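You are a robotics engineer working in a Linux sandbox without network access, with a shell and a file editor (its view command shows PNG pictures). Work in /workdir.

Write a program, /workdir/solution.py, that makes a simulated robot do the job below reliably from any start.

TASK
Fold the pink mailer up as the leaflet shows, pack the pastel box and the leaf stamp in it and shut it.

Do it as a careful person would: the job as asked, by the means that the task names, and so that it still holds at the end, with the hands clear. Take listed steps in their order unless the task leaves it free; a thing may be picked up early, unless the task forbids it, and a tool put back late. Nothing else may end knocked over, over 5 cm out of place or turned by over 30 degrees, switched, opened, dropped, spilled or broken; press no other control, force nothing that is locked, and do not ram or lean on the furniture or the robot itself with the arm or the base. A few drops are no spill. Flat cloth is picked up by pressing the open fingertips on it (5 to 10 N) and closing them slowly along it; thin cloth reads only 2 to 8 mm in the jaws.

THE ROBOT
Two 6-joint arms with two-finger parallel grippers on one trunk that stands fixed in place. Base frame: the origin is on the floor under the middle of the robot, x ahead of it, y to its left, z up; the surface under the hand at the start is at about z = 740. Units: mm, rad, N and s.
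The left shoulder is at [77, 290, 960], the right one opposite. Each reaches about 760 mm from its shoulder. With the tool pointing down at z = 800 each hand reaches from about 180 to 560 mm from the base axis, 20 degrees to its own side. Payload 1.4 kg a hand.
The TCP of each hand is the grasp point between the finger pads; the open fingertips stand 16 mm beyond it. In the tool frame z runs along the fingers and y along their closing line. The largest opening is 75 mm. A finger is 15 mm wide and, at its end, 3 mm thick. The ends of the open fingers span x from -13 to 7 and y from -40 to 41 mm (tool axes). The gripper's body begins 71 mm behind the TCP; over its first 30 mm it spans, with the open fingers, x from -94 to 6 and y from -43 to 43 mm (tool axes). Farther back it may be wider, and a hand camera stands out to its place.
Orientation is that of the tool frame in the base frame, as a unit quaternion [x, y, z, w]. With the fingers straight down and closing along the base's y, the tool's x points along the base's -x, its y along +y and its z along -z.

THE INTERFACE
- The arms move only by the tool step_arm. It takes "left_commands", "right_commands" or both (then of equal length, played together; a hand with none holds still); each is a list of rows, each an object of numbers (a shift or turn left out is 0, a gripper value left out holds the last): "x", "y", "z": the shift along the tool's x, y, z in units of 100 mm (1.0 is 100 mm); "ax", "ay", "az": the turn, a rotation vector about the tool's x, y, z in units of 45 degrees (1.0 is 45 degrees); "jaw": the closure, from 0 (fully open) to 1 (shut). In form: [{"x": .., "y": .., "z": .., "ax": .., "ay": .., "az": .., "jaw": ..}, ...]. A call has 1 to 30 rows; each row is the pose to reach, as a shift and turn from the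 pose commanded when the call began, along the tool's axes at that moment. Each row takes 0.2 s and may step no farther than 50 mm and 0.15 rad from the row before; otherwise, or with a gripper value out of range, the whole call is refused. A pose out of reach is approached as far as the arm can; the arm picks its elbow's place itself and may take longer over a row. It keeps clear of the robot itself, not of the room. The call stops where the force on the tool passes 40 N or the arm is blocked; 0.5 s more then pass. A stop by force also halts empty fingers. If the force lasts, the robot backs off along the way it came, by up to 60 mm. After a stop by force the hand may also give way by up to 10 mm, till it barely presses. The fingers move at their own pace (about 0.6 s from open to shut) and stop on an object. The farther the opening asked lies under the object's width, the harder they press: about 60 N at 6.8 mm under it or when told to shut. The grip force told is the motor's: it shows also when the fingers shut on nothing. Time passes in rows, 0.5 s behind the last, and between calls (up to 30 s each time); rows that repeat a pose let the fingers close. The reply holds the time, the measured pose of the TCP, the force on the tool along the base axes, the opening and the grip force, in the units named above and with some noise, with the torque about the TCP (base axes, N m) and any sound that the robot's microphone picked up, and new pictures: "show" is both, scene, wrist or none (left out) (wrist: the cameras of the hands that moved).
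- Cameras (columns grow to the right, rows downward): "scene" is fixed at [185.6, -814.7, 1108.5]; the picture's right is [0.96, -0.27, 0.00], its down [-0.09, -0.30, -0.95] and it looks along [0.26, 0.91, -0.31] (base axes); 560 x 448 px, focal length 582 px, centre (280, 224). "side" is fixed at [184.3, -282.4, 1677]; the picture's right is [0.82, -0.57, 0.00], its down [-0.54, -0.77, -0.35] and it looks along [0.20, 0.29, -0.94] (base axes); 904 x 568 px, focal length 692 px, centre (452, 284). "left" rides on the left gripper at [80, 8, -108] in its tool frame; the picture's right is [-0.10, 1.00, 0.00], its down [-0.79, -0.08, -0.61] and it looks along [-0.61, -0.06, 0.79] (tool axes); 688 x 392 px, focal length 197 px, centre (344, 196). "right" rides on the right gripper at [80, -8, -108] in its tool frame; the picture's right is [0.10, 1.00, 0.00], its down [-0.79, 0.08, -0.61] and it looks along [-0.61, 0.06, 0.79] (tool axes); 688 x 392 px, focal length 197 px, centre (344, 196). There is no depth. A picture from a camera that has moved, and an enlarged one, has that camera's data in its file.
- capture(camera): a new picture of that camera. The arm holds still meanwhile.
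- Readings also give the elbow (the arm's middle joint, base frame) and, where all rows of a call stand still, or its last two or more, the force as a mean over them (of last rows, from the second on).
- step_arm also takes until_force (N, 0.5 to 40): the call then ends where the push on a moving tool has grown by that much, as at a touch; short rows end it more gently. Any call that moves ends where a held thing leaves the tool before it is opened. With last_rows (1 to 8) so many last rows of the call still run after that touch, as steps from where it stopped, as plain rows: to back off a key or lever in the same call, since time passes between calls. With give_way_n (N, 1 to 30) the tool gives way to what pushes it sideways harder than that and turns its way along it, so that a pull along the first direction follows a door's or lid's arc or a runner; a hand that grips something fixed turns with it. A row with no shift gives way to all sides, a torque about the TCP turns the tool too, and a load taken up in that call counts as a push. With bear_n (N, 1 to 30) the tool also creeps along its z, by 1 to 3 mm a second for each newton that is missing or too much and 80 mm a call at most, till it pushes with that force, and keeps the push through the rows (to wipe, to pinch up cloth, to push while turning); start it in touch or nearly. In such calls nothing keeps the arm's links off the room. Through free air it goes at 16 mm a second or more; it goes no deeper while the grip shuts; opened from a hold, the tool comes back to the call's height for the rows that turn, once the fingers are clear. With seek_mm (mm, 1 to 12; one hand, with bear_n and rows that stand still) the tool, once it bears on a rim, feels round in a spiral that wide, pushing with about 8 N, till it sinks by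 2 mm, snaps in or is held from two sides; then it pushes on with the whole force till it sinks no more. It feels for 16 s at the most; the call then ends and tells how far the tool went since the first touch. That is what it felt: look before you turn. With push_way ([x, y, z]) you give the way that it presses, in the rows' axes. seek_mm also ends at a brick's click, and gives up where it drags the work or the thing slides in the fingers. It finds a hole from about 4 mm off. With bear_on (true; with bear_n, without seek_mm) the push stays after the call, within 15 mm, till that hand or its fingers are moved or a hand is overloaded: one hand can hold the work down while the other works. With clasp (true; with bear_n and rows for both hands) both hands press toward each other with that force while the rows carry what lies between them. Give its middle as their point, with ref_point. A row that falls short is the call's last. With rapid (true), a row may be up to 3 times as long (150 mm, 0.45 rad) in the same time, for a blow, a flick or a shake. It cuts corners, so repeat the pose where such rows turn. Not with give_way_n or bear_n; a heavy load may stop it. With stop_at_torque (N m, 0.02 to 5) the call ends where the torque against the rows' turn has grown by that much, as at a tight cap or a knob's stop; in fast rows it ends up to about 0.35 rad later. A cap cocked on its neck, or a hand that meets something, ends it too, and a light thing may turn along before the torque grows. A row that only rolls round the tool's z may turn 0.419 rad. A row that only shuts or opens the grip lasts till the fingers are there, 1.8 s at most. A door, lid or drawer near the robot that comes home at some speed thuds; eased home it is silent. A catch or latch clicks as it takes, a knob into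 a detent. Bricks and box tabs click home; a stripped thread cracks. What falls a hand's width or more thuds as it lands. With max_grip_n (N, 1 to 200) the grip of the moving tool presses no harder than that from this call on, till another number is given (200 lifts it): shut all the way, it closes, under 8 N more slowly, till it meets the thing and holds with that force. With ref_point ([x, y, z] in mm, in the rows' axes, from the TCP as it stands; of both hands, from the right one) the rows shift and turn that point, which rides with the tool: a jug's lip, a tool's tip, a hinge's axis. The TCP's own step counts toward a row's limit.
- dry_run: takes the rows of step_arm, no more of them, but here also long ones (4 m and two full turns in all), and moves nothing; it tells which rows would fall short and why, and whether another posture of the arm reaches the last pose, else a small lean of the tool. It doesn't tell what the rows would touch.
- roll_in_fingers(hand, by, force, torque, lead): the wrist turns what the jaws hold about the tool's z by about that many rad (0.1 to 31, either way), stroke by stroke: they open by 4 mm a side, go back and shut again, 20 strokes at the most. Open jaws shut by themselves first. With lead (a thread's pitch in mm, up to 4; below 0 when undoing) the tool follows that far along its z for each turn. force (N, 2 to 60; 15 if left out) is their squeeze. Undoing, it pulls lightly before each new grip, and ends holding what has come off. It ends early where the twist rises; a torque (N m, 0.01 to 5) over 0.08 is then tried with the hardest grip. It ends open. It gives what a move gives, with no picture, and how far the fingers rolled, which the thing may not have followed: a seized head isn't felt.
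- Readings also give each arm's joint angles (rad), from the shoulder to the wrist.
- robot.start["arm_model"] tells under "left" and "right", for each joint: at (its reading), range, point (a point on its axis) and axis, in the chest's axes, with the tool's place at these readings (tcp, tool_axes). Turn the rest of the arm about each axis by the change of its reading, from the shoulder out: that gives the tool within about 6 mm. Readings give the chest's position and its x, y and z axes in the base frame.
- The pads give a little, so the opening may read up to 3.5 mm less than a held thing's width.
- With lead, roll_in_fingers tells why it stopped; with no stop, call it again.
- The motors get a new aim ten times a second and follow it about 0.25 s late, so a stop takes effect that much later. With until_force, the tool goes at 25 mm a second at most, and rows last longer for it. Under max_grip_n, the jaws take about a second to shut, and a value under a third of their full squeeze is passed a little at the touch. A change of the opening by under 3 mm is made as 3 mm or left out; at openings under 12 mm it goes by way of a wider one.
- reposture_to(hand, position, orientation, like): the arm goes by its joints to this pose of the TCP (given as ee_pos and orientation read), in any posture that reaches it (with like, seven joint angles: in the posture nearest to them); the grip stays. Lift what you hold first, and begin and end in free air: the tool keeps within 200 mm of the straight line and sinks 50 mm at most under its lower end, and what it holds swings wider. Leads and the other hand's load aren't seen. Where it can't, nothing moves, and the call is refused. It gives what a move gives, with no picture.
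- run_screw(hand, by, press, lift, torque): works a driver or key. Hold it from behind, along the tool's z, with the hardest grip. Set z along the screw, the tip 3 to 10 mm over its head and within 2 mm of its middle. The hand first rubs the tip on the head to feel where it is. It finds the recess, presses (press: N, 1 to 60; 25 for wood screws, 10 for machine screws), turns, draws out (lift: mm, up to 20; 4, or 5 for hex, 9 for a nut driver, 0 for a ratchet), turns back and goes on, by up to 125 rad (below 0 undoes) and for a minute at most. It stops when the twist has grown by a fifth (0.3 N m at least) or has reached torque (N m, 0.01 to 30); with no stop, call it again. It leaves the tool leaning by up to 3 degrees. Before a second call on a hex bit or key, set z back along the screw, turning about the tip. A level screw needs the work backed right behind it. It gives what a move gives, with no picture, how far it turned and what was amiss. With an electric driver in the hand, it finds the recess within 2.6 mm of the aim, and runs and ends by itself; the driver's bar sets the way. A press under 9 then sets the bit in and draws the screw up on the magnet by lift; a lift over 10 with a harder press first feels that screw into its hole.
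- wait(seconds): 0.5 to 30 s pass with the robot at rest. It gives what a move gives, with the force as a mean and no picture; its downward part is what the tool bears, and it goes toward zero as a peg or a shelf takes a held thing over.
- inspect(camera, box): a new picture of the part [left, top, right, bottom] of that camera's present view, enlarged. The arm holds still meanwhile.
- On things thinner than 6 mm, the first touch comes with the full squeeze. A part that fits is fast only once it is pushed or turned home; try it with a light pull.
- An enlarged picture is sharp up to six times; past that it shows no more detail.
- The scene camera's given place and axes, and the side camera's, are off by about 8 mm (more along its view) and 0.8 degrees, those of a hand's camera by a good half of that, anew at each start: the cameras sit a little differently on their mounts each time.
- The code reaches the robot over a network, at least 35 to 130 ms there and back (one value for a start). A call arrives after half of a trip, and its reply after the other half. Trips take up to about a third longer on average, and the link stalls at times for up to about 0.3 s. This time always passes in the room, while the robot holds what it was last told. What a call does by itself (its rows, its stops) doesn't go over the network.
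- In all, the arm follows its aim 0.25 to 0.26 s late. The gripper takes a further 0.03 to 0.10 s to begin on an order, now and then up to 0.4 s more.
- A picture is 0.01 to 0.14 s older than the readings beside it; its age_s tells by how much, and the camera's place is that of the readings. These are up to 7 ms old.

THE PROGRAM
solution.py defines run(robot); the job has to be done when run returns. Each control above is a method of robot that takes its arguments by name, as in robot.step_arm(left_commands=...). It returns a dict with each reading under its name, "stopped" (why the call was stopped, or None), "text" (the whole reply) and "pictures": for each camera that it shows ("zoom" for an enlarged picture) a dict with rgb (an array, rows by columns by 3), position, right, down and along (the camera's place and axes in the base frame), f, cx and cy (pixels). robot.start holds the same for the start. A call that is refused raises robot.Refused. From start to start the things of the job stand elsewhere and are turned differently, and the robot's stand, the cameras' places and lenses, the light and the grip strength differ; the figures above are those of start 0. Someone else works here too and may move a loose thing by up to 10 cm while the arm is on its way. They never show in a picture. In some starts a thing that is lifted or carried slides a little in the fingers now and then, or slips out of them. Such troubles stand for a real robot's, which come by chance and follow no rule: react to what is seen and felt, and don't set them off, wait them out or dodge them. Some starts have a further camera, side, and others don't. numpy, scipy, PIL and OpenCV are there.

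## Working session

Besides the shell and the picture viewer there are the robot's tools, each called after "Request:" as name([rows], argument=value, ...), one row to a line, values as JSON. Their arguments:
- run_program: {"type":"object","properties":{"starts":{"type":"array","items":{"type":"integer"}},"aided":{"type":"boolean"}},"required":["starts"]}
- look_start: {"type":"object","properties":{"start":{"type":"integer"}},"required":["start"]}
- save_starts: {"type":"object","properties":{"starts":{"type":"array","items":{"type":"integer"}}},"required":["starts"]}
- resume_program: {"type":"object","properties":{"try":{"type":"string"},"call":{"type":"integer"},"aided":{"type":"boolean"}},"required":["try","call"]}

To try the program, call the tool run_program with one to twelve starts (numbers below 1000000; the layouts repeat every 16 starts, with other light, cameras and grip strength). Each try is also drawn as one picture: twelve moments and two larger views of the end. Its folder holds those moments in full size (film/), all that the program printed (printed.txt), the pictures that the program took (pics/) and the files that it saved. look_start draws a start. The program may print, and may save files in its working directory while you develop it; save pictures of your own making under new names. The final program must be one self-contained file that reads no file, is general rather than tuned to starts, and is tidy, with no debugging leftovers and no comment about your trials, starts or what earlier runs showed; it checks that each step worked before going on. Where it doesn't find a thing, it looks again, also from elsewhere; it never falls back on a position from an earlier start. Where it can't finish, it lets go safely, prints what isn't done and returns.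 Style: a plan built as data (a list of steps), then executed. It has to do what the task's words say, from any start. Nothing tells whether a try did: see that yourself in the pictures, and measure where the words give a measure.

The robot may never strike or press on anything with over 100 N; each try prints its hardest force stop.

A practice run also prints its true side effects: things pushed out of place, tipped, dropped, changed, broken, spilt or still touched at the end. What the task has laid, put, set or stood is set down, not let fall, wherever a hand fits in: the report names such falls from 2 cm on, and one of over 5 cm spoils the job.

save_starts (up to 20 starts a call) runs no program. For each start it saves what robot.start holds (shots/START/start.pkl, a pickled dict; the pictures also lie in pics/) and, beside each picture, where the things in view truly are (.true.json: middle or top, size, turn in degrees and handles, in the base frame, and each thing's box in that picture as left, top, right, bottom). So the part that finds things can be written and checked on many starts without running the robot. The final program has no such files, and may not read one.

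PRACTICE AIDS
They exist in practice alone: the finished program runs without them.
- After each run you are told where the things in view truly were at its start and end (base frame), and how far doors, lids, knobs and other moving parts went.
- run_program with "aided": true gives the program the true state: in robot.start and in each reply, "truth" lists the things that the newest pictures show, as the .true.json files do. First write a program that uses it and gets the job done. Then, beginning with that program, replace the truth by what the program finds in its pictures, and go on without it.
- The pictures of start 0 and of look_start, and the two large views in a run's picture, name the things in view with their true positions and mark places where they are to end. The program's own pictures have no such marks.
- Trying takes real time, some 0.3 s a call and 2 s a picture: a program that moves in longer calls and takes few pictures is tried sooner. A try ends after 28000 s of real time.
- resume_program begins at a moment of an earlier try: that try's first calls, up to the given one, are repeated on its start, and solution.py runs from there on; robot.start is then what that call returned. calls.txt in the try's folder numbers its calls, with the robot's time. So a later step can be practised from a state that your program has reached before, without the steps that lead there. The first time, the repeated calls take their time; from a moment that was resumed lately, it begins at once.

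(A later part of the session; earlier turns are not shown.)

```bash
cd /workdir; cat dev/h_job.py dev/i_carry.py dev/k_plan.py dev/z_dev.py
```

```text
# ----------------------------------------------------------------------------------------------
# The job's state, and looking
# ----------------------------------------------------------------------------------------------
class Job:
    """The robot, and what it has seen and heard of its work so far."""

    def __init__(self, robot):
        self.rig = Rig(robot)
        self.arms = self.rig.arms
        self.casts = {name: colour_cast(data["rgb"]) for name, data in robot.start["pictures"].items()}
        self.scene = None       # the scene camera's true place and axes
        self.box = None
        self.table = None       # map of the free table top
        self.things = {}
        self.reached = set()    # what is known to be done without being visible at every look
        self.way_back = {}      # by hand: how to put down what it carries

    def go(self, name, *aims, **options):
        return self.rig.move({name: list(aims)}, **options)

    def picture(self, camera):
        """A new picture, with the camera's calibrated pose."""
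        picture = Picture(self.rig.call("capture", camera=camera)["pictures"][camera], self.casts[camera], camera)
        if camera in self.arms:
            arm, (place, axes) = self.arms[camera], LENS[camera]
            arm.q = inverse(arm.side, picture.p - picture.R @ axes.T @ place, picture.R @ axes.T)
            picture.joints = arm.q, arm.way.copy()
            picture.p, picture.R = arm.lens_at(*picture.joints, arm.errors)
        elif self.scene:
            picture.p, picture.R = self.scene
        return picture

    def let_go(self, name):
        """End a hand's push and its squeeze."""
        arm = self.arms[name]
        if arm.aim.shut:
            self.go(name, Aim(push=ZERO, finger=0), Aim(gap=min(arm.width + 22, 75), shut=False),
                    hold=2, speed=10, max_grip_n=200)
        elif arm.aim.push.any():
            self.go(name, Aim(push=ZERO, finger=0), speed=10)

    def park(self, *names, shift=ZERO):
        """Draw the hands out along their fingers and bring them to where they see the mailer.
        One that holds it down goes last."""
        x, y = np.clip(self.box.pose[:2], (340, -60), (460, 60)) if self.box else (380, 0)
        for name in sorted(names or SIDE, key=lambda n: np.linalg.norm(self.arms[n].aim.push)):
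            s, arm = SIDE[name], self.arms[name]
            place, R = vec(x - 25, y + s * 200, TABLE + 130) + shift * (1, s, 1), attitude(0, 8, -s * 25)
            if np.linalg.norm(arm.aim.p - place) < 20 and np.allclose(arm.aim.R, R, atol=0.05):
                continue
            self.let_go(name)
            p, back = arm.aim.middle(), -arm.aim.R[:, 2]
            clear = p + back * np.clip((TABLE + 100 - p[2]) / max(back[2], 0.3), 0, 140)
            self.go(name, Aim(clear, finger=0), Aim(place + (clear - place) * (0, 0, 0.5)), Aim(place, R, 0.0))

    def recover(self):
        """After a step was cut short: take up the arms where they are and put down what they carry."""
        for name in SIDE:
            self.rig.anchor(name)
        while self.way_back:
            name, path = self.way_back.popitem()
            self.go(name, *path, speed=15)

    def look(self, expected=None, choices=()):
        """Find how the mailer stands and is folded now, if need be from other places."""
        for reach, shift in ((25, ZERO), (120, ZERO), (120, vec(-30, 40, 70)), (160, vec(20, -30, 130))):
            self.park(shift=shift)
            pictures = [self.picture(camera) for camera in (*SIDE, *["scene"] * bool(self.scene))]
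            box = fit_mailer(pictures, self.box.folded(expected or {}), choices, reach)
            if box:
                self.box = box
                return
        raise Trouble("the mailer is not to be made out")


# ----------------------------------------------------------------------------------------------
# Calibration
# ----------------------------------------------------------------------------------------------
# Looks at the flat blank for the left hand (mirrored for the right one):
# fingertips ahead of, beside and above the blank's middle; roll, tilt ahead, tilt inwards.
SURVEY = [(60, 90, 150, 0, 0, 0), (20, 30, 110, -45, 20, 10), (-10, -10, 130, -90, 5, 25),
          (-20, 60, 70, -100, -10, 5), (30, 20, 120, -125, 15, 10), (90, 30, 80, -20, 25, 30),
          (100, 90, 140, 35, 15, 10), (60, 130, 70, 10, -10, 20), (0, 70, 190, -60, 0, 30)]


def stand_aside(job, *names):
    job.rig.move({n: Aim(vec(300, SIDE[n] * 330, 980), attitude(-SIDE[n] * 30, 15), 0.0, ZERO, 0, False)
                  for n in names}, speed=40)


def survey(job, name, pose):
    """A hand's pictures of the blank from many sides. Learns the joints' friction on the way."""
    arm, s, pictures, lags = job.arms[name], SIDE[name], [], []
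    for ahead, beside, above, roll, forth, inwards in SURVEY:
        R = attitude(s * roll, forth, -s * inwards)
        p = vec(max(pose[0] + ahead, 300), s * max(s * pose[1] + beside, -90), TABLE + above)
        while arm.room(p, R) < 0.08:
            p += 0.1 * (vec(330, s * 170, p[2]) - p)
            R = R @ rot(0.05 * rotvec(R.T @ attitude(-s * 40, 10, -s * 10)))
        job.go(name, Aim(p, R), speed=40)
        pictures.append(job.picture(name))
        lags.append((arm.way.copy(), arm.lag()))
    arm.learn_friction(*map(np.array, zip(*lags)))
    stand_aside(job, name)
    return pictures


def touch_blank(job, name, box):
    """Where the hand's camera sees its fingertips, and a picture taken as they rest on the card."""
    arm, s = job.arms[name], SIDE[name]
    R = attitude(-s * 45, 8, -s * 8)
    spot = max((box.at(u, s * v, 0) for u in (-25, 0, 25, 80) for v in (0, 40, 110)),
               key=lambda p: min(arm.room(p, R), 0.3, (p[0] - 220) / 200) - 0.001 * np.linalg.norm(p - box.origin))
    job.go(name, Aim(spot + 90 * UP, R), Aim(spot + 25 * UP))
    data = job.rig.call("inspect", camera=name, box=[290, 150, 400, 215])["pictures"]["zoom"]
    ray = fingertip_ray(Picture(data, job.casts[name], name), name)
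    job.go(name, Aim(spot - 9 * UP), speed=6)
    picture = job.picture(name)
    job.go(name, Aim(spot + 90 * UP))
    stand_aside(job, name)
    return ray, picture


def calibrate(job):
    """Learn where the hands and the cameras truly are, from the known outline of the flat blank."""
    job.scene = job.box = job.table = None
    for name in SIDE:
        job.rig.anchor(name)
    stand_aside(job, *SIDE)
    pose, share = find_blank([job.picture(camera) for camera in (*SIDE, "scene")])
    if share < 0.2:
        raise Trouble("no flat mailer is in sight")

    def views_of(pictures):
        seen = [(p, camera_on_blank(p, pose)) for p in pictures]
        return [(p.camera, *p.joints, *view) for p, view in seen if view]

    pictures = [p for name in SIDE for p in survey(job, name, pose)]
    views = views_of(pictures)
    if min(sum(view[0] == name for view in views) for name in SIDE) < 5:
        raise Trouble("too few clear views of the flat mailer")
    pose = fit_arms(job.arms, pose, views, {}, [])[0]
    touched = {name: touch_blank(job, name, Mailer(pose)) for name in SIDE}
    pose, misfit = fit_arms(job.arms, pose, views + views_of([p for _, p in touched.values()]),
                            {name: ray for name, (ray, _) in touched.items() if ray is not None},
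                            [(name, *p.joints) for name, (_, p) in touched.items()])
    scene = camera_on_blank(job.picture("scene"), pose)
    job.box = Mailer(pose)
    job.look()
    if np.percentile(misfit, 85) > 2.5 or np.abs(job.box.pose - pose).max() > 4:
        raise Trouble("the views of the flat mailer disagree")
    origin, axes = placed(pose)
    job.scene = scene and (origin + axes @ scene[0], axes @ scene[1])
    for p in pictures:
        p.p, p.R = job.arms[p.camera].lens_at(*p.joints, job.arms[p.camera].errors)
    job.things = {name: find_thing(name, pictures[::2]) for name in SIZES}
    job.table = free_table(pictures, [(OUTLINE, pose)] + [(t.outline, t.pose) for t in job.things.values() if t])


def calibrated(job):
    return job.table is not None


# ----------------------------------------------------------------------------------------------
# Making room, and packing
# ----------------------------------------------------------------------------------------------
STRIPS_ROOM = rectangle(110, 610)       # the hands come down to the table here to lift the side strips


def workplaces(job):
    """Where the mailer should stand now and later: square before the robot, on the table, and clear
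    of what stands behind it. The less of it lies flat, the less room it needs."""
    x, y = (MAP_CORNER[k] + MAP_STEP * np.arange(MAP_SIZE[k]) for k in (0, 1))
    free = x[job.table[:, np.abs(y) < 90].mean(1) > 0.9]
    near, far = free.min(), free[np.argmax(np.r_[np.diff(free) > 3 * MAP_STEP, True])]
    stages = [(365, 126, 282), (352, 60, 282), (378, 60, 215)]
    stage = 2 if job.box.folds["back"] > 70 else 1 if job.box.folds["front"] > 45 else 0
    return [vec(max(min(best, far - behind), near + before), 0, 0) for best, before, behind in stages[stage:]]


def room_needed(job):
    """The cells that the mailer and the hands that fold it will pass over."""
    stops = [job.box.pose] + (workplaces(job) if job.box.folds["back"] < 70 else [])
    poses = stops[:1] + [a + t * (b - a) for a, b in zip(stops, stops[1:]) for t in np.linspace(0, 1, 8)]
    return footprint([(OUTLINE, pose) for pose in poses] + [(STRIPS_ROOM, stops[-1])], 10)


def grip_axes(turn, tilt):
    """Tool axes that close across a thing's width, with the flared side tilted up."""
    return attitude(turn) @ ry(-tilt * DEG)


def grip_point(thing):
    return thing.foot + (thing.height - 9) * UP


def best_grip(job, thing, goal):
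    """The hand, and its axes at the thing and at its goal, that leave the joints the most room."""
    def ease(name, a, b, tilt):
        arm = job.arms[name]
        room = min(arm.room(grip_point(t) + rise * UP, grip_axes(turn, tilt))
                   for t, turn in ((thing, a), (goal, b)) for rise in (0, 80))
        return min(room, 0.3) - 0.003 * abs(tilt - 10) - 0.0003 * abs(a - b) + 0.0005 * SIDE[name] * thing.pose[1]

    def turns(name, t):
        return [a for a in (t.pose[2] % 180 + k * 180 for k in (-1, 0)) if -150 < a * SIDE[name] < 75]
    name, a, b, tilt = max(((name, a, b, tilt) for name in SIDE for a in turns(name, thing)
                            for b in turns(name, goal) for tilt in (2, 10, 18, 26)), key=lambda grip: ease(*grip))
    return name, grip_axes(a, tilt), grip_axes(b, tilt)


def search_for(job, what):
    """Look for a thing all over the table."""
    for shift in (vec(-10, 90, 110), vec(-10, -60, 130), vec(60, 170, 70)):
        job.park(shift=shift)
        thing = find_thing(what, [job.picture(camera) for camera in (*SIDE, *["scene"] * bool(job.scene))])
        if thing:
            job.park()
            return thing
    raise Trouble(f"the {what} is not in sight")


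def hover_over(job, what, goal_for):
    """Bring a hand over a thing and see just where it lies. Gives the thing, its goal and the grip."""
    for _ in range(4):
        last = job.things[what] or search_for(job, what)
        name, R, _ = best_grip(job, last, goal_for(last))
        job.go(name, Aim(grip_point(last) + 110 * UP, R, 75), Aim(grip_point(last) + 60 * UP))
        thing = job.things[what] = find_thing(what, [job.picture(name)], near=last.foot, reach=110)
        if thing and np.linalg.norm(thing.foot - last.foot) < 20:
            goal = goal_for(thing)
            grip = best_grip(job, thing, goal)
            if grip[0] == name and np.linalg.norm(rotvec(R.T @ grip[1])) < 0.6:
                return thing, goal, grip
        job.park(name)
    raise Trouble(f"the {what} is not to be made out")


def carry(job, thing, goal, grip, via=()):
    """Take a thing up, carry it low through the given points for its foot, and set it down."""
    name, R_from, R_to = grip
    arm, start, end = job.arms[name], grip_point(thing), grip_point(goal)
    job.go(name, Aim(start + 25 * UP, R_from))
    job.rig.settle(name)
    job.go(name, Aim(start), speed=8)
    if job.rig.miss(name)[2] > 5:
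        raise Trouble(f"a finger came down on the {thing.name}")
    job.go(name, Aim(gap=thing.width, shut=True), hold=6, max_grip_n=18)
    path = [Aim(start + 10 * UP, R_from)] + [Aim(p + start - thing.foot, R_to) for p in via] + [Aim(end + 10 * UP, R_to)]
    for k, aim in enumerate(path):
        if abs(arm.width - thing.width) > 6:
            job.way_back.clear()
            raise Trouble(f"the {thing.name} is not in the fingers")
        job.way_back[name] = path[:k][::-1] + [Aim(start, R_from)]
        job.go(name, aim, speed=15)
    job.rig.settle(name)
    job.go(name, Aim(end, push=-2 * UP), speed=4, hold=1)
    job.way_back.clear()
    job.go(name, Aim(gap=thing.width + 7, shut=False), Aim(), Aim(push=ZERO), Aim(end + 30 * UP),
           speed=10, max_grip_n=200)
    job.things[thing.name] = goal


def parking_place(job, thing):
    """The nearest free and handy place outside the room that the folding needs."""
    others = [(t.outline, t.pose) for t in job.things.values() if t and t.name != thing.name]
    taken = room_needed(job) | footprint(others, 20) | ~job.table
    places = []
    for turn, size in ((0, (thing.length + 24, 95)), (90, (95, thing.length + 24))):
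        blocked = cv2.dilate(np.uint8(taken), np.ones(np.int32(np.divide(size, MAP_STEP)) // 2 * 2 + 1))
        for p in (MAP_CORNER + MAP_STEP * np.argwhere(blocked == 0)):
            stretch = np.linalg.norm(np.abs(p) - (60, 300))
            if p[0] > 270 and p[1] * thing.pose[1] > 0 and stretch < 520:
                places.append((np.linalg.norm(p - thing.pose[:2]) + 4 * max(stretch - 440, 0) + 0.2 * turn, *p, turn))
    if not places:
        raise Trouble(f"there is no place for the {thing.name} to wait")
    return Thing(thing.name, min(places)[1:])


def in_the_way(job, thing):
    return (room_needed(job) & footprint([(thing.outline, thing.pose)])).any()


def make_room(job):
    """See where the things to be packed lie, and move those that are in the way of the folding."""
    def goal_for(thing):
        return parking_place(job, thing) if in_the_way(job, thing) else thing
    for what in SIZES:
        for _ in range(3):
            thing, goal, grip = hover_over(job, what, goal_for)
            if goal is thing:
                break
            carry(job, thing, goal, grip)
        job.park()


def has_room(job):
    return all(thing and not in_the_way(job, thing) for thing in job.things.values())


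def pack(job, what):
    """Set a thing down in the middle of the mailer, on what is in there already."""
    b = job.box
    z = TABLE + CARD + sum(SIZES[name][2] for name in SIZES if name in job.reached)
    thing, goal, grip = hover_over(job, what, lambda _: Thing(what, b.pose + (0, 0, 90), z))
    name, s = grip[0], SIDE[grip[0]]
    carry(job, thing, goal, grip, [b.at(-5, s * 175, 10), b.at(-5, s * 170, 76), b.at(-2, 0, 76)])
    job.go(name, Aim(b.at(0, 0, 90)), Aim(b.at(-12, s * 20, 110), gap=75), speed=20)
    job.things[what] = find_thing(what, [job.picture(name)], z, b.origin, 25)
    if job.things[what]:
        job.reached.add(what)


# ----------------------------------------------------------------------------------------------
# The plan
# ----------------------------------------------------------------------------------------------
@dataclass
class Step:
    what: str
    do: object              # does it, given the job
    done: object            # tells whether it is done, given the job
    expected: dict = None   # the folds that it should leave
    choices: tuple = ()     # the folds that it may leave instead
    tries: int = 3
    needed: bool = True     # even where it looks done beforehand


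def between(hinge, low, high, step=10):
    return [{hinge: angle} for angle in range(low, high + 1, step)]


def folded(least, *hinges):
    return lambda job: all(job.box.folds[hinge] >= least for hinge in hinges)


def reached(what):
    return lambda job: what in job.reached


def ears_step(name):
    ears = [f"{name} {wall} ear" for wall in ("front", "back")]
    return Step(f"fold the {name} ears in", partial(fold_ears, name=name), folded(75, *ears), dict.fromkeys(ears, 87),
                (*[between(ear, -30, 105, 15) for ear in ears], between("front", 70, 90), between("back", 70, 90)))


def side_step(name):
    hinges = [f"{name} {part}" for part in ("outer wall", "wall top", "inner wall")]
    states = [dict(zip(hinges, angles)) for angles in (
        (0, 0, 0), (7, 0, 0), (14, 1, 1), (25, 5, 5), (45, 5, 5), (45, 20, 10), (45, 40, 10), (45, 40, 35),
        (45, 50, 60), (55, 55, 57), (90, 77, 94), (90, 78, 102), (90, 91, 89))]
    return Step(f"roll the {name} side wall over its ears", partial(fold_side, name=name),
                lambda job: name + " tab" in job.reached and job.box.folds[hinges[0]] > 78, states[-1],
                (states, between("front", 70, 90), between("back", 70, 90)), tries=5)


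def wing_step(name):
    return Step(f"fold the {name} wing", partial(fold_wing, name=name), folded(85, name + " wing"),
                {name + " wing": 95}, (between(name + " wing", -15, 105, 15), between("lid", -20, 20)))


ROOM = Step("make room", make_room, has_room, needed=False)
DRAG = Step("draw the mailer to its workplace", drag_mailer, stands_right, choices=(between("front", 40, 90),), needed=False)
PLAN = [
    Step("calibrate on the flat mailer", calibrate, calibrated),
    ROOM,
    Step("square the flat mailer up", slide_blank, partial(stands_right, within=(7, 20, 6)), tries=5, needed=False),
    Step("calibrate at the workplace", calibrate, calibrated),
    Step("raise the front wall", raise_front, folded(55, "front"), {"front": 65}, (between("front", 0, 90),)),
    DRAG,
    Step("raise the back wall", raise_back, folded(33, "back"), {"back": 43},
         (between("back", 0, 60), between("front", 10, 90))),
    Step("set the back wall upright", set_back, folded(78, "back"), {"back": 88},
         (between("back", 30, 100), between("lid", -10, 30),
          *[between(f"{name} back ear", -30, 0) for name in SIDE])),
    DRAG,
    Step("set the front wall upright", set_front, folded(78, "front"), {"front": 86},
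         (between("front", 30, 100), between("back", 70, 100), *[between(f"{name} front ear", -20, 0) for name in SIDE])),
    ears_step("right"),
    ears_step("left"),
    Step("square the front and back walls", square_walls, folded(84.5, "front", "back"), {"front": 88, "back": 88},
         (between("front", 70, 90), between("back", 70, 90)), tries=2),
    ROOM,
    side_step("left"),
    side_step("right"),
    *[Step(f"pack the {what}", partial(pack, what=what), reached(what), tries=4) for what in SIZES],
    wing_step("left"),
    wing_step("right"),
    Step("fold the tuck flap", fold_tuck, folded(60, "tuck"), {"tuck": 74, "lid": -24},
         (between("lid", -40, 10), between("tuck", 0, 90, 15))),
    Step("shut the lid", shut_lid, folded(85, "lid"), {"lid": 91, "tuck": 88},
         (between("lid", -30, 90), between("tuck", 60, 105, 15))),
]


def carry_out(job, step):
    """Do a step, look at the result, and try again while it isn't done."""
    if not step.needed and step.done(job):
        return
    for _ in range(step.tries):
        try:
            step.do(job)
        except Trouble as trouble:
            print(f"{step.what}: {trouble}")
            job.recover()
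        if calibrated(job):
            job.look(step.expected, step.choices)
        if step.done(job):
            return
    raise Trouble(f"could not {step.what}")


def run(robot):
    job = Job(robot)
    for k, step in enumerate(PLAN):
        try:
            carry_out(job, step)
        except Trouble as trouble:
            print(f"Stopped, as {trouble}. Not done: " + "; ".join(later.what for later in PLAN[k:]) + ".")
            with suppress(Trouble):
                job.recover()
                job.park()
            return
    print("The mailer is folded, packed and shut.")


# ======== development harness ========
import pickle, time, os, sys, traceback, base64, zlib, io
from PIL import Image
np.set_printoptions(precision=1, suppress=True, linewidth=220)
LOG = open("log.txt", "w")
class D: n=0; truth={}; seen={}; job=None; k=0; off=None; last=None; things={}; pics=[]
T0=time.time()
def log(*w): print(f'[{D.n}]'+(f'{time.time()-T0:.0f}s' if w[0]=='STEP' else ''), *[round(x, 2) if isinstance(x, float) else x for x in w], file=LOG, flush=True)
def ints(x): return ','.join(f'{v:.0f}' for v in x).replace('-0','0')
def short(n): return {'front':'F','back':'B','lid':'L','tuck':'T'}.get(n) or n[0]+{'front ear':'fe','back ear':'be','outer wall':'o','wall top':'t','inner wall':'i','wing':'w'}[n.split(' ',1)[1]]
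def absorb(r):
    for t in r.get('truth') or []:
        n=t['name']
        if 'now' in t and n.startswith('pink mailer '): D.truth[n[12:].replace('lid wing','wing').replace(' flap','').replace('front wall','front').replace('back wall','back')]=t['now']
        elif n=='pink mailer': D.truth['M']=vec(*t['centre'][:2],(t['yaw']+180)%180-90,t['tilt'])
        elif n in SIZES: D.truth[n]=vec(*t['centre'],t['yaw']%180,t.get('tilt',0))
def changes():
    out=[]
    for k,v in D.truth.items():
        if isinstance(v,np.ndarray):
            if np.abs(v-D.seen.get(k,0)).max()>1.5: out.insert(0,k[0].upper()+ints(v)); D.seen[k]=v
        elif abs(v-D.seen.get(k,0))>1.5: out.append(f'{short(k)}={v:.0f}'); D.seen[k]=v
    return ' '.join(out)
_call=Rig.call
def call(self, control, **a):
    D.n+=1
    try: r=_call(self,control,**a)
    except Trouble as e: log('REFUSED',e); raise
    absorb(r)
    odd=[l for l in r.get('text','').split('\n') if not l.startswith(('t:','left_','right_','chest','truth')) and 'joints allow' not in l]
    odd=[l for l in odd if not l.startswith('stops so far')]
    if odd and control in ('step_arm','reposture_to','wait'): log('TEXT',' / '.join(odd)[:400])
    return r
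Rig.call=call
_move=Rig.move
def move(self,paths,*a,**k):
    f=sys._getframe(1)
    if f.f_code.co_name=='go': f=f.f_back
    try: return _move(self,paths,*a,**k)
    finally:
        b=D.job.box or Mailer((0,0,0)); w=[]
        for n in (SIDE if f.f_code.co_name in BOTH else paths):
            a=self.arms[n]; p,R=a.tip(); w+=['|',n[0].upper(),ints(b.local(p+R[:,1]*a.aim.finger*a.width/2)),'m',ints(self.miss(n)@b.axes),'f',ints(a.felt()@b.axes)]+([f'w{a.width:.1f}'] if a.width>0.5 else [])
        c=changes()
        if c or f.f_code.co_name not in ('park','survey','stand_aside'): log(' ',f.f_code.co_name,f.f_lineno-f.f_code.co_firstlineno,c,*w)
        for cam in SNAP.get(f.f_code.co_name,()): snap(D.job,f.f_code.co_name+str(f.f_lineno-f.f_code.co_firstlineno)+cam[0],cam)
SNAP={}; BOTH=set()
Rig.move=move
def plain(p):
    b=io.BytesIO(); Image.fromarray(p.rgb).save(b,'PNG')
    return dict(png=b.getvalue(),position=p.p,right=p.R[:,0],down=p.R[:,1],along=p.R[:,2],f=p.f,cx=p.c[0]+.5,cy=p.c[1]+.5,camera=p.camera,cast=D.job.casts[p.camera])
_fit=fit_mailer
def fit_mailer(pictures,box,choices,reach):
    t=time.time(); r=_fit(pictures,box,choices,reach); T=D.truth
    pickle.dump(dict(pics=[plain(p) for p in pictures],box=(box.pose,box.folds),choices=choices,reach=reach,truth=dict(T),got=r and (r.pose,r.folds)),open(f'look_{D.n:03d}.pkl','wb'))
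    if r is None: log('LOOK failed',reach); return r
    if 'M' in T: log('LOOK',ints(r.pose),'err',np.round(r.pose-T['M'][:3],1),*[f'{short(k)}={T[k]:.0f}{v-T[k]:+.0f}' for k,v in r.folds.items() if k in T and (abs(v-T[k])>3 or any(k in c[0] for c in choices))],f'{time.time()-t:.0f}s')
    else: log('LOOK',ints(r.pose),*[f'{short(k)}={v:.0f}' for k,v in r.folds.items() if any(k in c[0] for c in choices)])
    return r
_find=find_thing
def find_thing(name,pictures,z=TABLE,near=None,reach=0.0):
    r=_find(name,pictures,z,near,reach); T=D.truth.get(name)
    pickle.dump(dict(pics=[plain(p) for p in pictures],name=name,z=z,near=near,reach=reach,truth=T,got=r and r.pose),open(f'find_{D.n:03d}{name[0]}.pkl','wb'))
    log('FIND',name,r and ints(r.pose),*(['err',np.round(r.pose[:2]-T[:2],1),round((r.pose[2]-T[3]+90)%180-90,1)] if r and T is not None else []))
    return r
_arms=fit_arms
def fit_arms(arms,pose,views,rays,touches):
    r=_arms(arms,pose,views,rays,touches); log('CAL',r[0],'rays',len(rays),'views',len(views),'misfit',np.percentile(r[1],[50,85,100])); return r
def save(job,tag):
    d=dict(job.__dict__); d['rig']={k:v for k,v in job.rig.__dict__.items() if k not in ('robot','reply','arms')}
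    d['arms']={n:dict(a.__dict__,aim=astuple(a.aim)) for n,a in job.arms.items()}
    d['box']=job.box and (job.box.pose,job.box.folds); d['things']={n:t and (t.pose,t.z) for n,t in job.things.items()}
    pickle.dump((d,D.n,D.k,D.truth),open(f'st_{D.n:03d}_{tag}.pkl','wb'))
def load(robot,blob):
    d,D.n,D.k,D.truth=pickle.loads(zlib.decompress(base64.b64decode(blob)))
    job=Job.__new__(Job); job.__dict__.update(d); job.rig=Rig.__new__(Rig); job.rig.__dict__.update(d['rig']); job.rig.robot=robot
    job.arms=job.rig.arms={n:Arm(n) for n in SIDE}
    for n,a in d['arms'].items(): job.arms[n].__dict__.update(a,aim=Aim(*a['aim']))
    job.box=d['box'] and Mailer(*d['box']); job.things={n:t and Thing(n,*t) for n,t in d['things'].items()}
    return job
def wrapped(step):
    def do(job):
        save(job,f'k{D.k}'); log('STEP',D.k,step.what)
        try: step.do(job)
        except Trouble as e: log('TROUBLE',e); raise
    return Step(**(step.__dict__|{'do':do}))
def snap(job,tag,camera='scene',half=170,at=(0,0,50)):
    if camera=='scene' and job.scene:
        P=job.picture('scene'); c=job.box.at(*at); x,y=P.project(c); q=half*P.f/np.linalg.norm(c-P.p); H,W=P.light.shape
        im=job.rig.call('inspect',camera='scene',box=[int(max(0,x-q)),int(max(0,y-q*H/W)),int(min(W,x+q)),int(min(H,y+q*H/W))])['pictures']['zoom']['rgb']
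    elif camera in SIDE: im=job.rig.call('inspect',camera=camera,box=[204,70,484,280])['pictures']['zoom']['rgb']
    else: im=job.picture(camera).rgb
    Image.fromarray(im).save(f's{D.n:03d}_{tag}.jpg',quality=92)
def run(robot):
    job=D.job=load(robot,RESUME) if RESUME else Job(robot)
    absorb(robot.start); changes(); t0=time.time()
    try:
        for D.k in range(D.k,min(STOP+1,len(PLAN))): carry_out(job,wrapped(PLAN[D.k]))
        D.k+=1; save(job,f'k{D.k}'); log('END ok',f'{time.time()-t0:.0f}s')
    except Trouble as e:
        log('END FAILED',D.k,e)
        with suppress(Trouble): job.recover(); job.park()
    except Exception: log('END CRASH',traceback.format_exc()[-900:])
    log('FINAL',*[f'{short(k)}={v:.0f}' if not isinstance(v,np.ndarray) else k[0].upper()+ints(v) for k,v in D.truth.items()])
```

```bash
cd /workdir; cat dev/j_fold.py
```

```text
# ----------------------------------------------------------------------------------------------
# Holding and moving the mailer
# ----------------------------------------------------------------------------------------------
FRONT, BACK, TUCK = -51.6, 51.6, 212.2      # the creases, along u on the flat blank
INNER, STRIP_END, RIM_HEIGHT = 156.1, 215.7, 66.5


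def hold_strip(job, name):
    """Press the mailer down by its flat side strip."""
    b, s = job.box, SIDE[name]
    job.go(name, Aim(b.at(-5, s * 160, 80), b.turned(s * 90, 0, -s * 22), 68), Aim(b.at(-5, s * 141, 20)),
           Aim(b.at(-5, s * 141, 6)), Aim(push=-22 * UP), speed=25)


def hold_floor(job, name):
    """Press the mailer down from inside."""
    b, s = job.box, SIDE[name]
    job.go(name, Aim(b.at(-25, s * 190, 120), b.turned(-s * 90, 14, -s * 27), 22), Aim(b.at(-16, s * 48, 100)),
           Aim(b.at(2, s * 33, 20)), Aim(b.at(5, s * 33, 8)), Aim(push=-16 * UP), speed=25)


def hold_rim(job, name):
    """Press the mailer down by the top of a finished side wall."""
    b, s = job.box, SIDE[name]
    top = b.at(12, s * 85.5, RIM_HEIGHT)
    job.go(name, Aim(top + b.way(0, s * 50, 35), b.turned(0, 8, -s * 45), 0), Aim(top + 7 * UP),
           Aim(top, push=-4 * UP), Aim(push=-18 * UP), speed=20)


def grip_front(job, name, beside=44, height=42, tilt=42, push=0):
    """Take the front wall by its faces; the outer finger stands it up if it leans outwards."""
    b, s = job.box, SIDE[name]
    R, p = b.turned(-s * 90, 0, -s * tilt), b.at(FRONT, s * beside, height)
    lean = max(61 * math.cos(b.folds["front"] * DEG), 0)
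    wide = p - b.way(lean / 2, 0, 0)
    over = wide - R[:, 2] * (80 - height) / -R[2, 2]
    job.go(name, Aim(over + b.way(-10, s * 60, 25), R, 26 + lean), Aim(over), Aim(wide), speed=25)
    job.go(name, Aim(p, gap=26), Aim(gap=CARD, shut=True), Aim(), Aim(), Aim(push=-push * UP),
           speed=8, hold=2, max_grip_n=40)
    if not 1 < job.arms[name].width < 7:
        raise Trouble("the front wall is not in the fingers")
    return job.arms[name].aim


def stands_right(job, within=(10, 15, 5)):
    return (np.abs(job.box.pose - workplaces(job)[0]) < within).all()


def slide_blank(job):
    """Slide the flat blank to its workplace under a fingertip of each hand."""
    start, goal = job.box.pose, workplaces(job)[0]
    boxes = [Mailer(start + t * (goal - start)) for t in np.linspace(0, 1, 6)]
    tracks = {}
    for name, s in SIDE.items():
        R = attitude(-s * 80, 0, -s * 20)

        def ease(spot):
            points = [b.at(spot[0], s * spot[1], CARD) for b in boxes]
            return min(min(job.arms[name].room(p, R), 0.2, (p[0] - 205) / 200) for p in points) - 2e-4 * abs(spot[0])
        u, v = max([(0, 119), (30, 119), (-30, 119), (0, 185), (82, 108), (-82, 108), (160, 100)], key=ease)
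        tracks[name] = [b.at(u, s * v, CARD + tip_depth(R)) for b in boxes]
        job.go(name, Aim(tracks[name][0] + 90 * UP, R, 0), Aim(tracks[name][0] + 8 * UP))
    job.rig.move({n: [Aim(track[0]), Aim(push=-5 * UP)] for n, track in tracks.items()}, speed=5)
    job.rig.move({n: [Aim(p, push=2 * unit(p - q) - 5 * UP) for q, p in zip(track, track[1:])]
                  for n, track in tracks.items()}, speed=8, hold=2)
    job.rig.move({n: [Aim(push=ZERO), Aim(track[-1] + 30 * UP)] for n, track in tracks.items()}, speed=10)
    job.box = boxes[-1]


def drag_mailer(job):
    """Draw the mailer to its workplace by the front wall."""
    b = job.box
    held = grip_front(job, "left", height=42 if b.folds["left front ear"] > 30 else 25)
    boxes = [Mailer(b.pose + t * (workplaces(job)[0] - b.pose), b.folds) for t in (0.33, 0.67, 1)]
    job.go("left", *[Aim(m.at(*b.local(held.p)), m.axes @ b.axes.T @ held.R) for m in boxes], speed=10, hold=2)
    job.box = boxes[-1]


# ----------------------------------------------------------------------------------------------
# Folding. Card springs back, so each crease is folded well beyond its angle and held there.
# ----------------------------------------------------------------------------------------------
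def pushing(box, panel, u, v, under, R, force):
    """Shut fingertips `under` mm off a panel's outer face, pushing it the way it folds."""
    return Aim(box.at(u, v, -under, panel), R, 0.0, box.way(0, 0, force, panel), 0)


def swung(aim, point, axis, angle, share=1.0):
    """An aim swung round an axis through a point; the tool turns by a share of that angle."""
    return Aim(point + rot(axis * angle * DEG) @ (aim.p - point), rot(axis * share * angle * DEG) @ aim.R)


def raise_front(job):
    """One finger pins the floor behind the crease, the other takes the wall's edge, and the hand
    leans over. Each round leaves the wall higher, till the jaws close on its faces."""
    b, arm = job.box, job.arms["left"]
    pin = b.at(FRONT + 8, 48, CARD)

    def leaning(angle):
        return b.axes @ ry(angle * DEG) @ attitude(-90, 0, -0.8 * max(angle, 0))
    job.go("left", Aim(pin + 90 * UP, leaning(0), 75, finger=1), Aim(pin + 6 * UP))
    for _ in range(5):
        job.rig.settle("left")
        job.go("left", Aim(pin, leaning(-3)), Aim(push=-11 * UP), speed=5)
        job.go("left", Aim(gap=69, shut=True), hold=6, max_grip_n=7)
        job.go("left", Aim(push=-17 * UP), Aim(pin, leaning(20), arm.width), speed=5, max_grip_n=11)
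        upright = arm.width < 12
        job.go("left", Aim(pin, leaning(35 if upright else 42), arm.width), speed=5, max_grip_n=40 if upright else 11)
        job.rig.wait(4)
        upright = arm.width < 12
        job.go("left", Aim(gap=75, shut=False), Aim(push=ZERO), Aim(pin + b.way(2, 0, 5), leaning(0)),
               speed=8, max_grip_n=200)
        if upright:
            break


def raise_back(job):
    """Pin the back wall down and swing the floor up by the front wall, which creases the back one."""
    b, axis = job.box, job.box.way(0, 1, 0)
    held = grip_front(job, "left", beside=50, height=8, tilt=35)
    job.go("right", Aim(b.at(85, -70, 70), b.turned(90, -5, 36), 0), Aim(b.at(76, -50, 11), b.turned(90, -17, 36)),
           Aim(b.at(74, -50, 6), push=-16 * UP), speed=25)

    def lifted(*angles):
        return [swung(held, b.at(BACK, 0, CARD / 2), axis, a, 0.12) for a in angles]
    job.go("left", *lifted(15, 30, 45, 60, 75, 90, 105), speed=10)
    job.rig.wait(7)
    job.go("left", *lifted(90, 75, 62), speed=10)
    job.go("right", Aim(push=ZERO), Aim(b.at(100, -110, 70), b.turned(70, 0, 45)),
           Aim(b.at(90, -220, 120), b.turned(0, 8, 55)))
    job.go("left", *lifted(45, 30, 15, 0), Aim(push=-8 * UP), speed=10)
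    job.go("left", *[swung(held, b.at(FRONT, 0, CARD / 2), axis, a) for a in (20, 35, 44)], speed=6, hold=12)
    job.go("left", swung(held, b.at(FRONT, 0, CARD / 2), axis, -20), speed=8)


def set_back(job):
    """Reach under the lid, and push the back wall over as far as its ears let it go."""
    b = job.box
    table = table_of((45, 70, 85, 100, 112, 122, 145), (155, 155, 150, 115, 70, 46, 44), (22, 12, 7, 6, 6, 5, 3),
                     (8, 0, -5, -5, 0, 0, 0), (66, 62, 58, 52, 46, 42, 30), (0.5, 1, 1.2, 1.6, 2.5, 4, 4))

    def at(angle, share=1.0, out=0):
        along, under, ahead, tilt, force = table(angle)
        return pushing(b.folded({"back": angle}), "back", BACK + along, -45 - out, under,
                       b.turned(0, ahead, tilt), force * share)

    def low(angle, force, out=0):
        return pushing(b.folded({"back": angle}), "back", BACK + 46, -45 - out, 6, b.turned(0, -5, 45), force)
    first = min(b.folds["back"], 45)
    hold_strip(job, "left")
    job.go("right", at(first, 0, 125), at(first, 0), speed=20)
    job.go("right", *[at(angle) for angle in (58, 70, 85, 100, 112, 122, 132)], speed=10)
    job.go("right", Aim(at(145).p, at(145).R, push=b.way(-4, 0, -13)), speed=4)
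    job.rig.wait(9)
    job.go("right", at(135), at(122, 0.6), low(100, 1), low(85, 0), low(68, 0), low(68, 0, 130), speed=14)


def set_front(job):
    """Push the front wall over as far as its ears let it go."""
    b = job.box
    table = table_of((40, 90, 120, 145), (6, 3, 3, 3), (12, 10, 16, 20), (0, 3, 4, 4))

    def at(angle, share=1.0):
        under, ahead, force = table(angle)
        return pushing(b.folded({"front": angle}), "front", FRONT - 44, -50, under,
                       b.turned(90, ahead, 18), force * share)
    first = at(min(b.folds["front"] - 15, 40), 0)
    hold_strip(job, "left")
    job.go("right", Aim(first.p + b.way(-10, -30, 80), first.R), first, speed=25)
    job.go("right", *[at(angle) for angle in (60, 75, 90, 110, 130)], speed=8)
    job.go("right", Aim(at(145).p, at(145).R, push=b.way(6, 0, -17)), speed=4)
    job.rig.wait(9)
    job.go("right", at(135), at(120, 0.6), at(100, 0.2), at(85, 0), at(65, 0), speed=14)


def fold_ears(job, name):
    """Sweep the two ears of one side round, nearly flat against their walls."""
    b, s = job.box, SIDE[name]
    angles = (-25, 15, 55, 90, 125, 155)
    tables = {"back": table_of(angles, (10, 10, 15, 45, 65, 78), (-8, -6, 12, 20, 20, 25), (42, 42, 46, 40, 32, 24)),
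              "front": table_of(angles, (60, 60, 60, 60, 70, 78), (28, 26, 18, 10, 0, -8), (15, 20, 30, 33, 28, 22))}
    hold_strip(job, OTHER[name])
    for wall, u in (("back", BACK + 13), ("front", FRONT - 13)):
        ear = f"{name} {wall} ear"

        def at(angle, force=1.3):
            roll, ahead, tilt = tables[wall](angle)
            return pushing(b.folded({ear: angle}), ear, u, s * 123, 5, b.turned(s * roll, ahead, -s * tilt), force)
        if b.folds[ear] < 75:
            first, last = at(min(b.folds[ear], 0) - 20, 0), at(75, 0)
            job.go(name, Aim(first.p + b.way(-15, s * 65, 50), first.R, 0), Aim(first.p + b.way(0, s * 35, 5)), first)
            job.go(name, *[at(angle) for angle in (-10, 15, 35, 55, 75, 90, 110, 125, 140, 155)], speed=8, hold=12)
            job.go(name, at(125, 0), at(100, 0), last, Aim(last.p + b.way(0, s * 70, 60)), speed=14)


def square_walls(job):
    """Push the front and back walls upright again, so that the ears lie low enough to be covered."""
    b = job.box

    def front(angle, force):
        return pushing(b.folded({"front": angle}), "front", FRONT - 45, 65, 4, b.turned(70, 8, -25), force)

    def back(angle, force, out=0):
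        return pushing(b.folded({"back": angle}), "back", BACK + 50, 55 + out, 6, b.turned(0, -5, -45), force)
    hold_strip(job, "right")
    job.go("left", Aim(back(60, 0, 120).p + 40 * UP, back(60, 0).R), back(60, 0, 70), back(60, 0), speed=20)
    job.go("left", back(78, 1), back(94, 4), speed=6, hold=10)
    job.go("left", back(80, 0), back(62, 0), back(62, 0, 80), Aim(b.at(0, 190, 100)), speed=20)
    first = front(50, 0)
    job.go("left", Aim(first.p + b.way(0, 90, 50), first.R), Aim(first.p + b.way(0, 40, 0)), first, speed=20)
    job.go("left", front(75, 1), front(94, 4), speed=6, hold=10)
    job.go("left", front(80, 0), first, Aim(first.p + b.way(0, 110, 50)), speed=20)


def lift_strip(job, name):
    """Raise a flat side strip by the friction of one pad on its edge, so that it stays off the table."""
    b, s, wall = job.box, SIDE[name], name + " inner wall"
    R = b.turned(0, 6, -s * 12)

    def edge(angle, out=0, force=4):
        m = b.folded({name + " outer wall": angle, name + " wall top": 0, wall: 0})
        return Aim(m.at(-24, s * (STRIP_END + out), 1, wall), push=m.way(0, -s * force, min(angle / 5, 1), wall))
    p = edge(0, 10).p
    job.go(name, Aim(p + 80 * UP, R, 60, finger=s), Aim(p + 10 * UP))
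    job.go(name, Aim(p - UP, push=-4 * UP), speed=5)
    job.go(name, Aim(edge(0).p - UP, push=edge(0).push - 3 * UP), speed=3, hold=2)
    job.go(name, *[edge(angle) for angle in (5, 15, 28, 42)], speed=5, hold=12)
    job.go(name, edge(25, 0, 1), edge(15, 20, 0), speed=10)


def rolling(box, name, outer, rolled, u, along, under, R, force):
    """Fingertips on a side strip whose inner wall is rolled by that angle from its outer wall."""
    top = np.interp(rolled, (0, 30, 60, 90, 120, 160, 180), (0, 15, 42, 65, 78, 79, 75))
    m = box.folded({name + " outer wall": outer, name + " wall top": top, name + " inner wall": rolled - top})
    return pushing(m, name + " inner wall", u, SIDE[name] * (INNER + along), under, R, force)


def bend_strip(job, name):
    """Reach under a raised side strip, stand its outer wall up and bend its inner wall level."""
    def at(outer, rolled, along, tilt, force=1.0, under=2.5):
        return rolling(job.box, name, outer, rolled, -16, along, under, job.box.turned(0, 20, -SIDE[name] * tilt), force)
    first = at(0, 0, 85, 52, 0, -8)
    job.go(name, Aim(first.p + 20 * UP, first.R, 0, ZERO, 0), first, at(0, 0, 48, 52, 0, -8), speed=10)
    job.go(name, at(25, 10, 45, 52), at(50, 15, 42, 50), at(75, 15, 36, 45), at(89, 25, 30, 45, 1.5),
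           at(89, 58, 25, 42, 2.5), at(90, 88, 22, 40, 4), speed=8)


def clasp_strip(job, name):
    """Stand a bent strip that has sprung back up again, with one finger outside it and one on top."""
    b, s, wall = job.box, SIDE[name], name + " outer wall"
    R = b.turned(0, 22, -s * 39)

    def outside(angle, force, under=1):
        m = b.folded({wall: angle})
        return Aim(m.at(-16, s * 116, -under, wall), R, 75, m.way(0, 0, force, wall), s)
    first = outside(b.folds[wall], 0, 9)
    job.go(name, replace(first, p=first.p - 60 * R[:, 2]), first, speed=15)
    job.go(name, *[outside(angle, 4) for angle in np.linspace(b.folds[wall], 90, 4)], speed=4)
    job.go(name, Aim(gap=55), Aim(gap=45), Aim(gap=36, push=b.way(0, -s, -4)), speed=3, hold=2)


def roll_wall(job, name, rolled):
    """The far hand takes the inner wall over and rolls it down, against the near hand outside."""
    b, s, far = job.box, SIDE[name], OTHER[name]

    def at(angle, along=48, force=2.4, u=-6):
        return rolling(b, name, 90, angle, u, along, 2.5, b.turned(s * 8, 32, s * 30), force)
    first = at(rolled - 17, 50, 0, -10)
    job.go(far, Aim(push=ZERO), Aim(job.arms[far].aim.p + b.way(-15, -s * 9, 55)),
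           Aim(b.at(-22, -s * 40, 100), first.R, 0), Aim(first.p + 15 * UP))
    job.go(far, first, at(rolled, 49, 2, -10), speed=5)
    job.go(name, Aim(push=ZERO, finger=0), Aim(b.at(-14, s * 64, 76)),
           Aim(b.at(-14, s * 100, 78), b.turned(0, 20, -s * 48), 0), Aim(b.at(-10, s * 100, 50)),
           Aim(b.at(-8, s * 92, 45), push=b.way(0, -s * 1.5, 0)), speed=8)
    job.go(far, at(max(rolled, 122)), at(140), *[replace(at(angle, 46), gap=22, finger=s) for angle in (145, 156)],
           speed=6)


def seat_wall(job, name):
    """The far hand stands one finger on the floor and opens, which pushes the inner wall home,
    while the near hand presses the wall's top till the tab clicks into its slot."""
    b, s, far = job.box, SIDE[name], OTHER[name]
    top, foot, clicks = b.at(-32, s * 77, RIM_HEIGHT), b.at(1, s * 43, 5.5), job.rig.clicks
    job.go(far, Aim(foot + 3 * UP, finger=-s), Aim(foot, push=b.way(0, s, -6)), Aim(push=-20 * UP), speed=4, hold=1)
    job.go(name, Aim(b.at(-12, s * 101, 50), push=ZERO), Aim(b.at(-24, s * 100, 75)),
           Aim(top + 7 * UP, b.turned(0, 11, -s * 58)), speed=10)
    for gap, beside in ((50, 0), (57, 3), (64, -2)):
        job.go(name, Aim(push=ZERO), Aim(top + 8 * UP), speed=10)
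        job.go(far, *[Aim(foot, gap=g) for g in np.arange(gap, job.arms[far].aim.gap, -4)[::-1]],
               speed=3, hold=2, max_grip_n=200)
        job.go(name, Aim(top + b.way(0, s * beside, 0), push=-4 * UP), Aim(push=-26 * UP), speed=3, hold=2)
        job.go(far, Aim(gap=job.arms[far].width - 7), speed=3, hold=5, max_grip_n=3)
        if job.rig.clicks > clicks:
            break
    job.go(far, Aim(foot, gap=12), Aim(push=ZERO), Aim(gap=0, finger=0), Aim(b.at(-22, s * 12, 50)),
           Aim(b.at(-25, -s * 40, 100)), speed=15, max_grip_n=200)


def fold_side(job, name):
    clicks = job.rig.clicks
    outer, top, inner = (job.box.folds[f"{name} {part}"] for part in ("outer wall", "wall top", "inner wall"))
    sprung = outer < 78 and top + inner > 55
    try:
        if outer < 78:
            hold_floor(job, OTHER[name])
            if outer < 11:
                lift_strip(job, name)
            (clasp_strip if sprung else bend_strip)(job, name)
        roll_wall(job, name, 132 if sprung else 105)
        seat_wall(job, name)
    finally:
        if job.rig.clicks > clicks:
            job.reached.add(name + " tab")


def fold_wing(job, name):
    """Sweep a wing round, nearly flat against the lid, which gives way a little meanwhile."""
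    b, s, wing = job.box, SIDE[name], name + " wing"
    table = table_of((-25, 15, 55, 90, 125, 170), (0, 6, 8, 4, -1, -4), (117, 117, 118, 117, 116, 115),
                     (8, 6, 4, 4, 4, 4), (28, 28, 28, 30, 40, 58), (18, 20, 22, 25, 34, 42), (66, 63, 60, 56, 48, 36))

    def at(angle, force=2.3):
        give, v, under, roll, ahead, tilt = table(angle)
        m = b.folded({wing: angle, "lid": b.folds["lid"] + give * min(force, 1)})
        return pushing(m, wing, 152, s * v, under, b.turned(s * roll, ahead, -s * tilt), force)
    grip_front(job, OTHER[name], push=8)
    first, last = at(-25, 0), at(75, 0)
    job.go(name, Aim(first.p + b.way(0, s * 70, 30), first.R, 0), first)
    job.go(name, *[at(angle) for angle in (-5, 15, 35, 55, 75, 90, 110, 125, 140, 155, 168)], speed=8, hold=14)
    job.go(name, at(140, 0), at(120, 0), at(100, 0), last, Aim(last.p + b.way(0, s * 70, 30)), speed=14)


def fold_tuck(job):
    """Take the tuck flap by its faces and curl it over, swinging the lid back to make room."""
    b, slant = job.box, 40 * DEG

    def at(lid, tuck, along=24):
        m = b.folded({"lid": lid, "tuck": tuck})
        z, y = m.way(-math.cos(slant), math.sin(slant), 0, "tuck"), m.way(0, 0, 1, "tuck")
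        return Aim(m.at(TUCK + along, -10, CARD / 2, "tuck"), np.c_[np.cross(y, z), y, z])
    grip_front(job, "left", push=8)
    now = b.folds["lid"], b.folds["tuck"]
    job.go("right", Aim(b.at(20, -170, 240), at(*now).R, 44), at(*now, 75), at(*now))
    job.go("right", Aim(gap=CARD, shut=True), hold=4, max_grip_n=40)
    if not 1 < job.arms["right"].width < 7:
        raise Trouble("the tuck flap is not in the fingers")
    curl = [(-13, 17), (-25, 35), (-35, 52), (-45, 70), (-53, 87), (-60, 105), (-63, 122), (-65, 140)]
    job.go("right", *[at(lid, tuck) for lid, tuck in curl if tuck > now[1]], speed=10)
    job.rig.wait(4)
    job.go("right", at(-58, 118), at(-45, 95), at(-30, 80), at(-15, 75), speed=12)
    job.go("right", Aim(gap=36, shut=False), Aim(), at(-15, 75, 85), Aim(b.at(-40, -160, 200), b.turned(-20, 15, 30)),
           speed=25, max_grip_n=200)


def shut_lid(job):
    """One finger brings the lid down; the other bends the tuck flap in behind the front wall."""
    b, v = job.box, 35

    def axes(angle):
        return b.axes @ ry(-angle * DEG) @ attitude(90, 0, 12)

    def behind(lid, angle, back, force=1.6, gap=75):
        m, under = b.folded({"lid": lid}), 0.5 + max(0, back * math.sin((angle - lid) * DEG))
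        return Aim(m.at(TUCK - back, v, -under, "lid"), axes(angle), gap, m.way(0, 0, force, "lid"), -1)

    def pinch(lid, tuck, back, down):
        m = b.folded({"lid": lid, "tuck": tuck})
        p = m.at(TUCK - back, v, -0.5, "lid")
        span = (p - m.at(TUCK + down, v, -0.5, "tuck")) @ b.axes
        push = m.way(0, 0, 2.3, "lid") + m.way(0, 0, np.clip((tuck - b.folds["tuck"]) / 3, 0, 4), "tuck")
        return Aim(p, axes(math.degrees(math.atan2(span[2], span[0]))), np.linalg.norm(span), push, -1)
    hold_rim(job, "left")
    first = behind(b.folds["lid"] - 5, 8, 22, 0)
    job.go("right", Aim(first.p + b.way(-40, -160, 50), first.R, 75, finger=-1), Aim(first.p + 45 * UP), first, speed=25)
    job.go("right", *[behind(lid, 8, 22) for lid in np.linspace(b.folds["lid"], 15, 4)[1:]], speed=8)
    job.go("right", behind(30, 4, 20), behind(47, -2, 18), pinch(47, b.folds["tuck"] - 4, 20, 34), speed=6, hold=2)
    job.go("right", pinch(47, 95, 22, 31), pinch(47, 110, 23, 30), pinch(47, 122, 24, 30), speed=4, hold=1)
    job.go("right", pinch(58, 118, 24, 30), pinch(66, 112, 24, 29), pinch(72, 107, 24, 28), speed=4, hold=1)
    job.go("right", behind(73, 25, 24, 3, 50), behind(82, 15, 24, 4, 55), behind(90, 8, 24, 6, 55), speed=4, hold=3)
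    job.go("right", Aim(push=ZERO), Aim(b.at(-26, v, 110)), Aim(b.at(-40, -150, 130)), speed=20)
```

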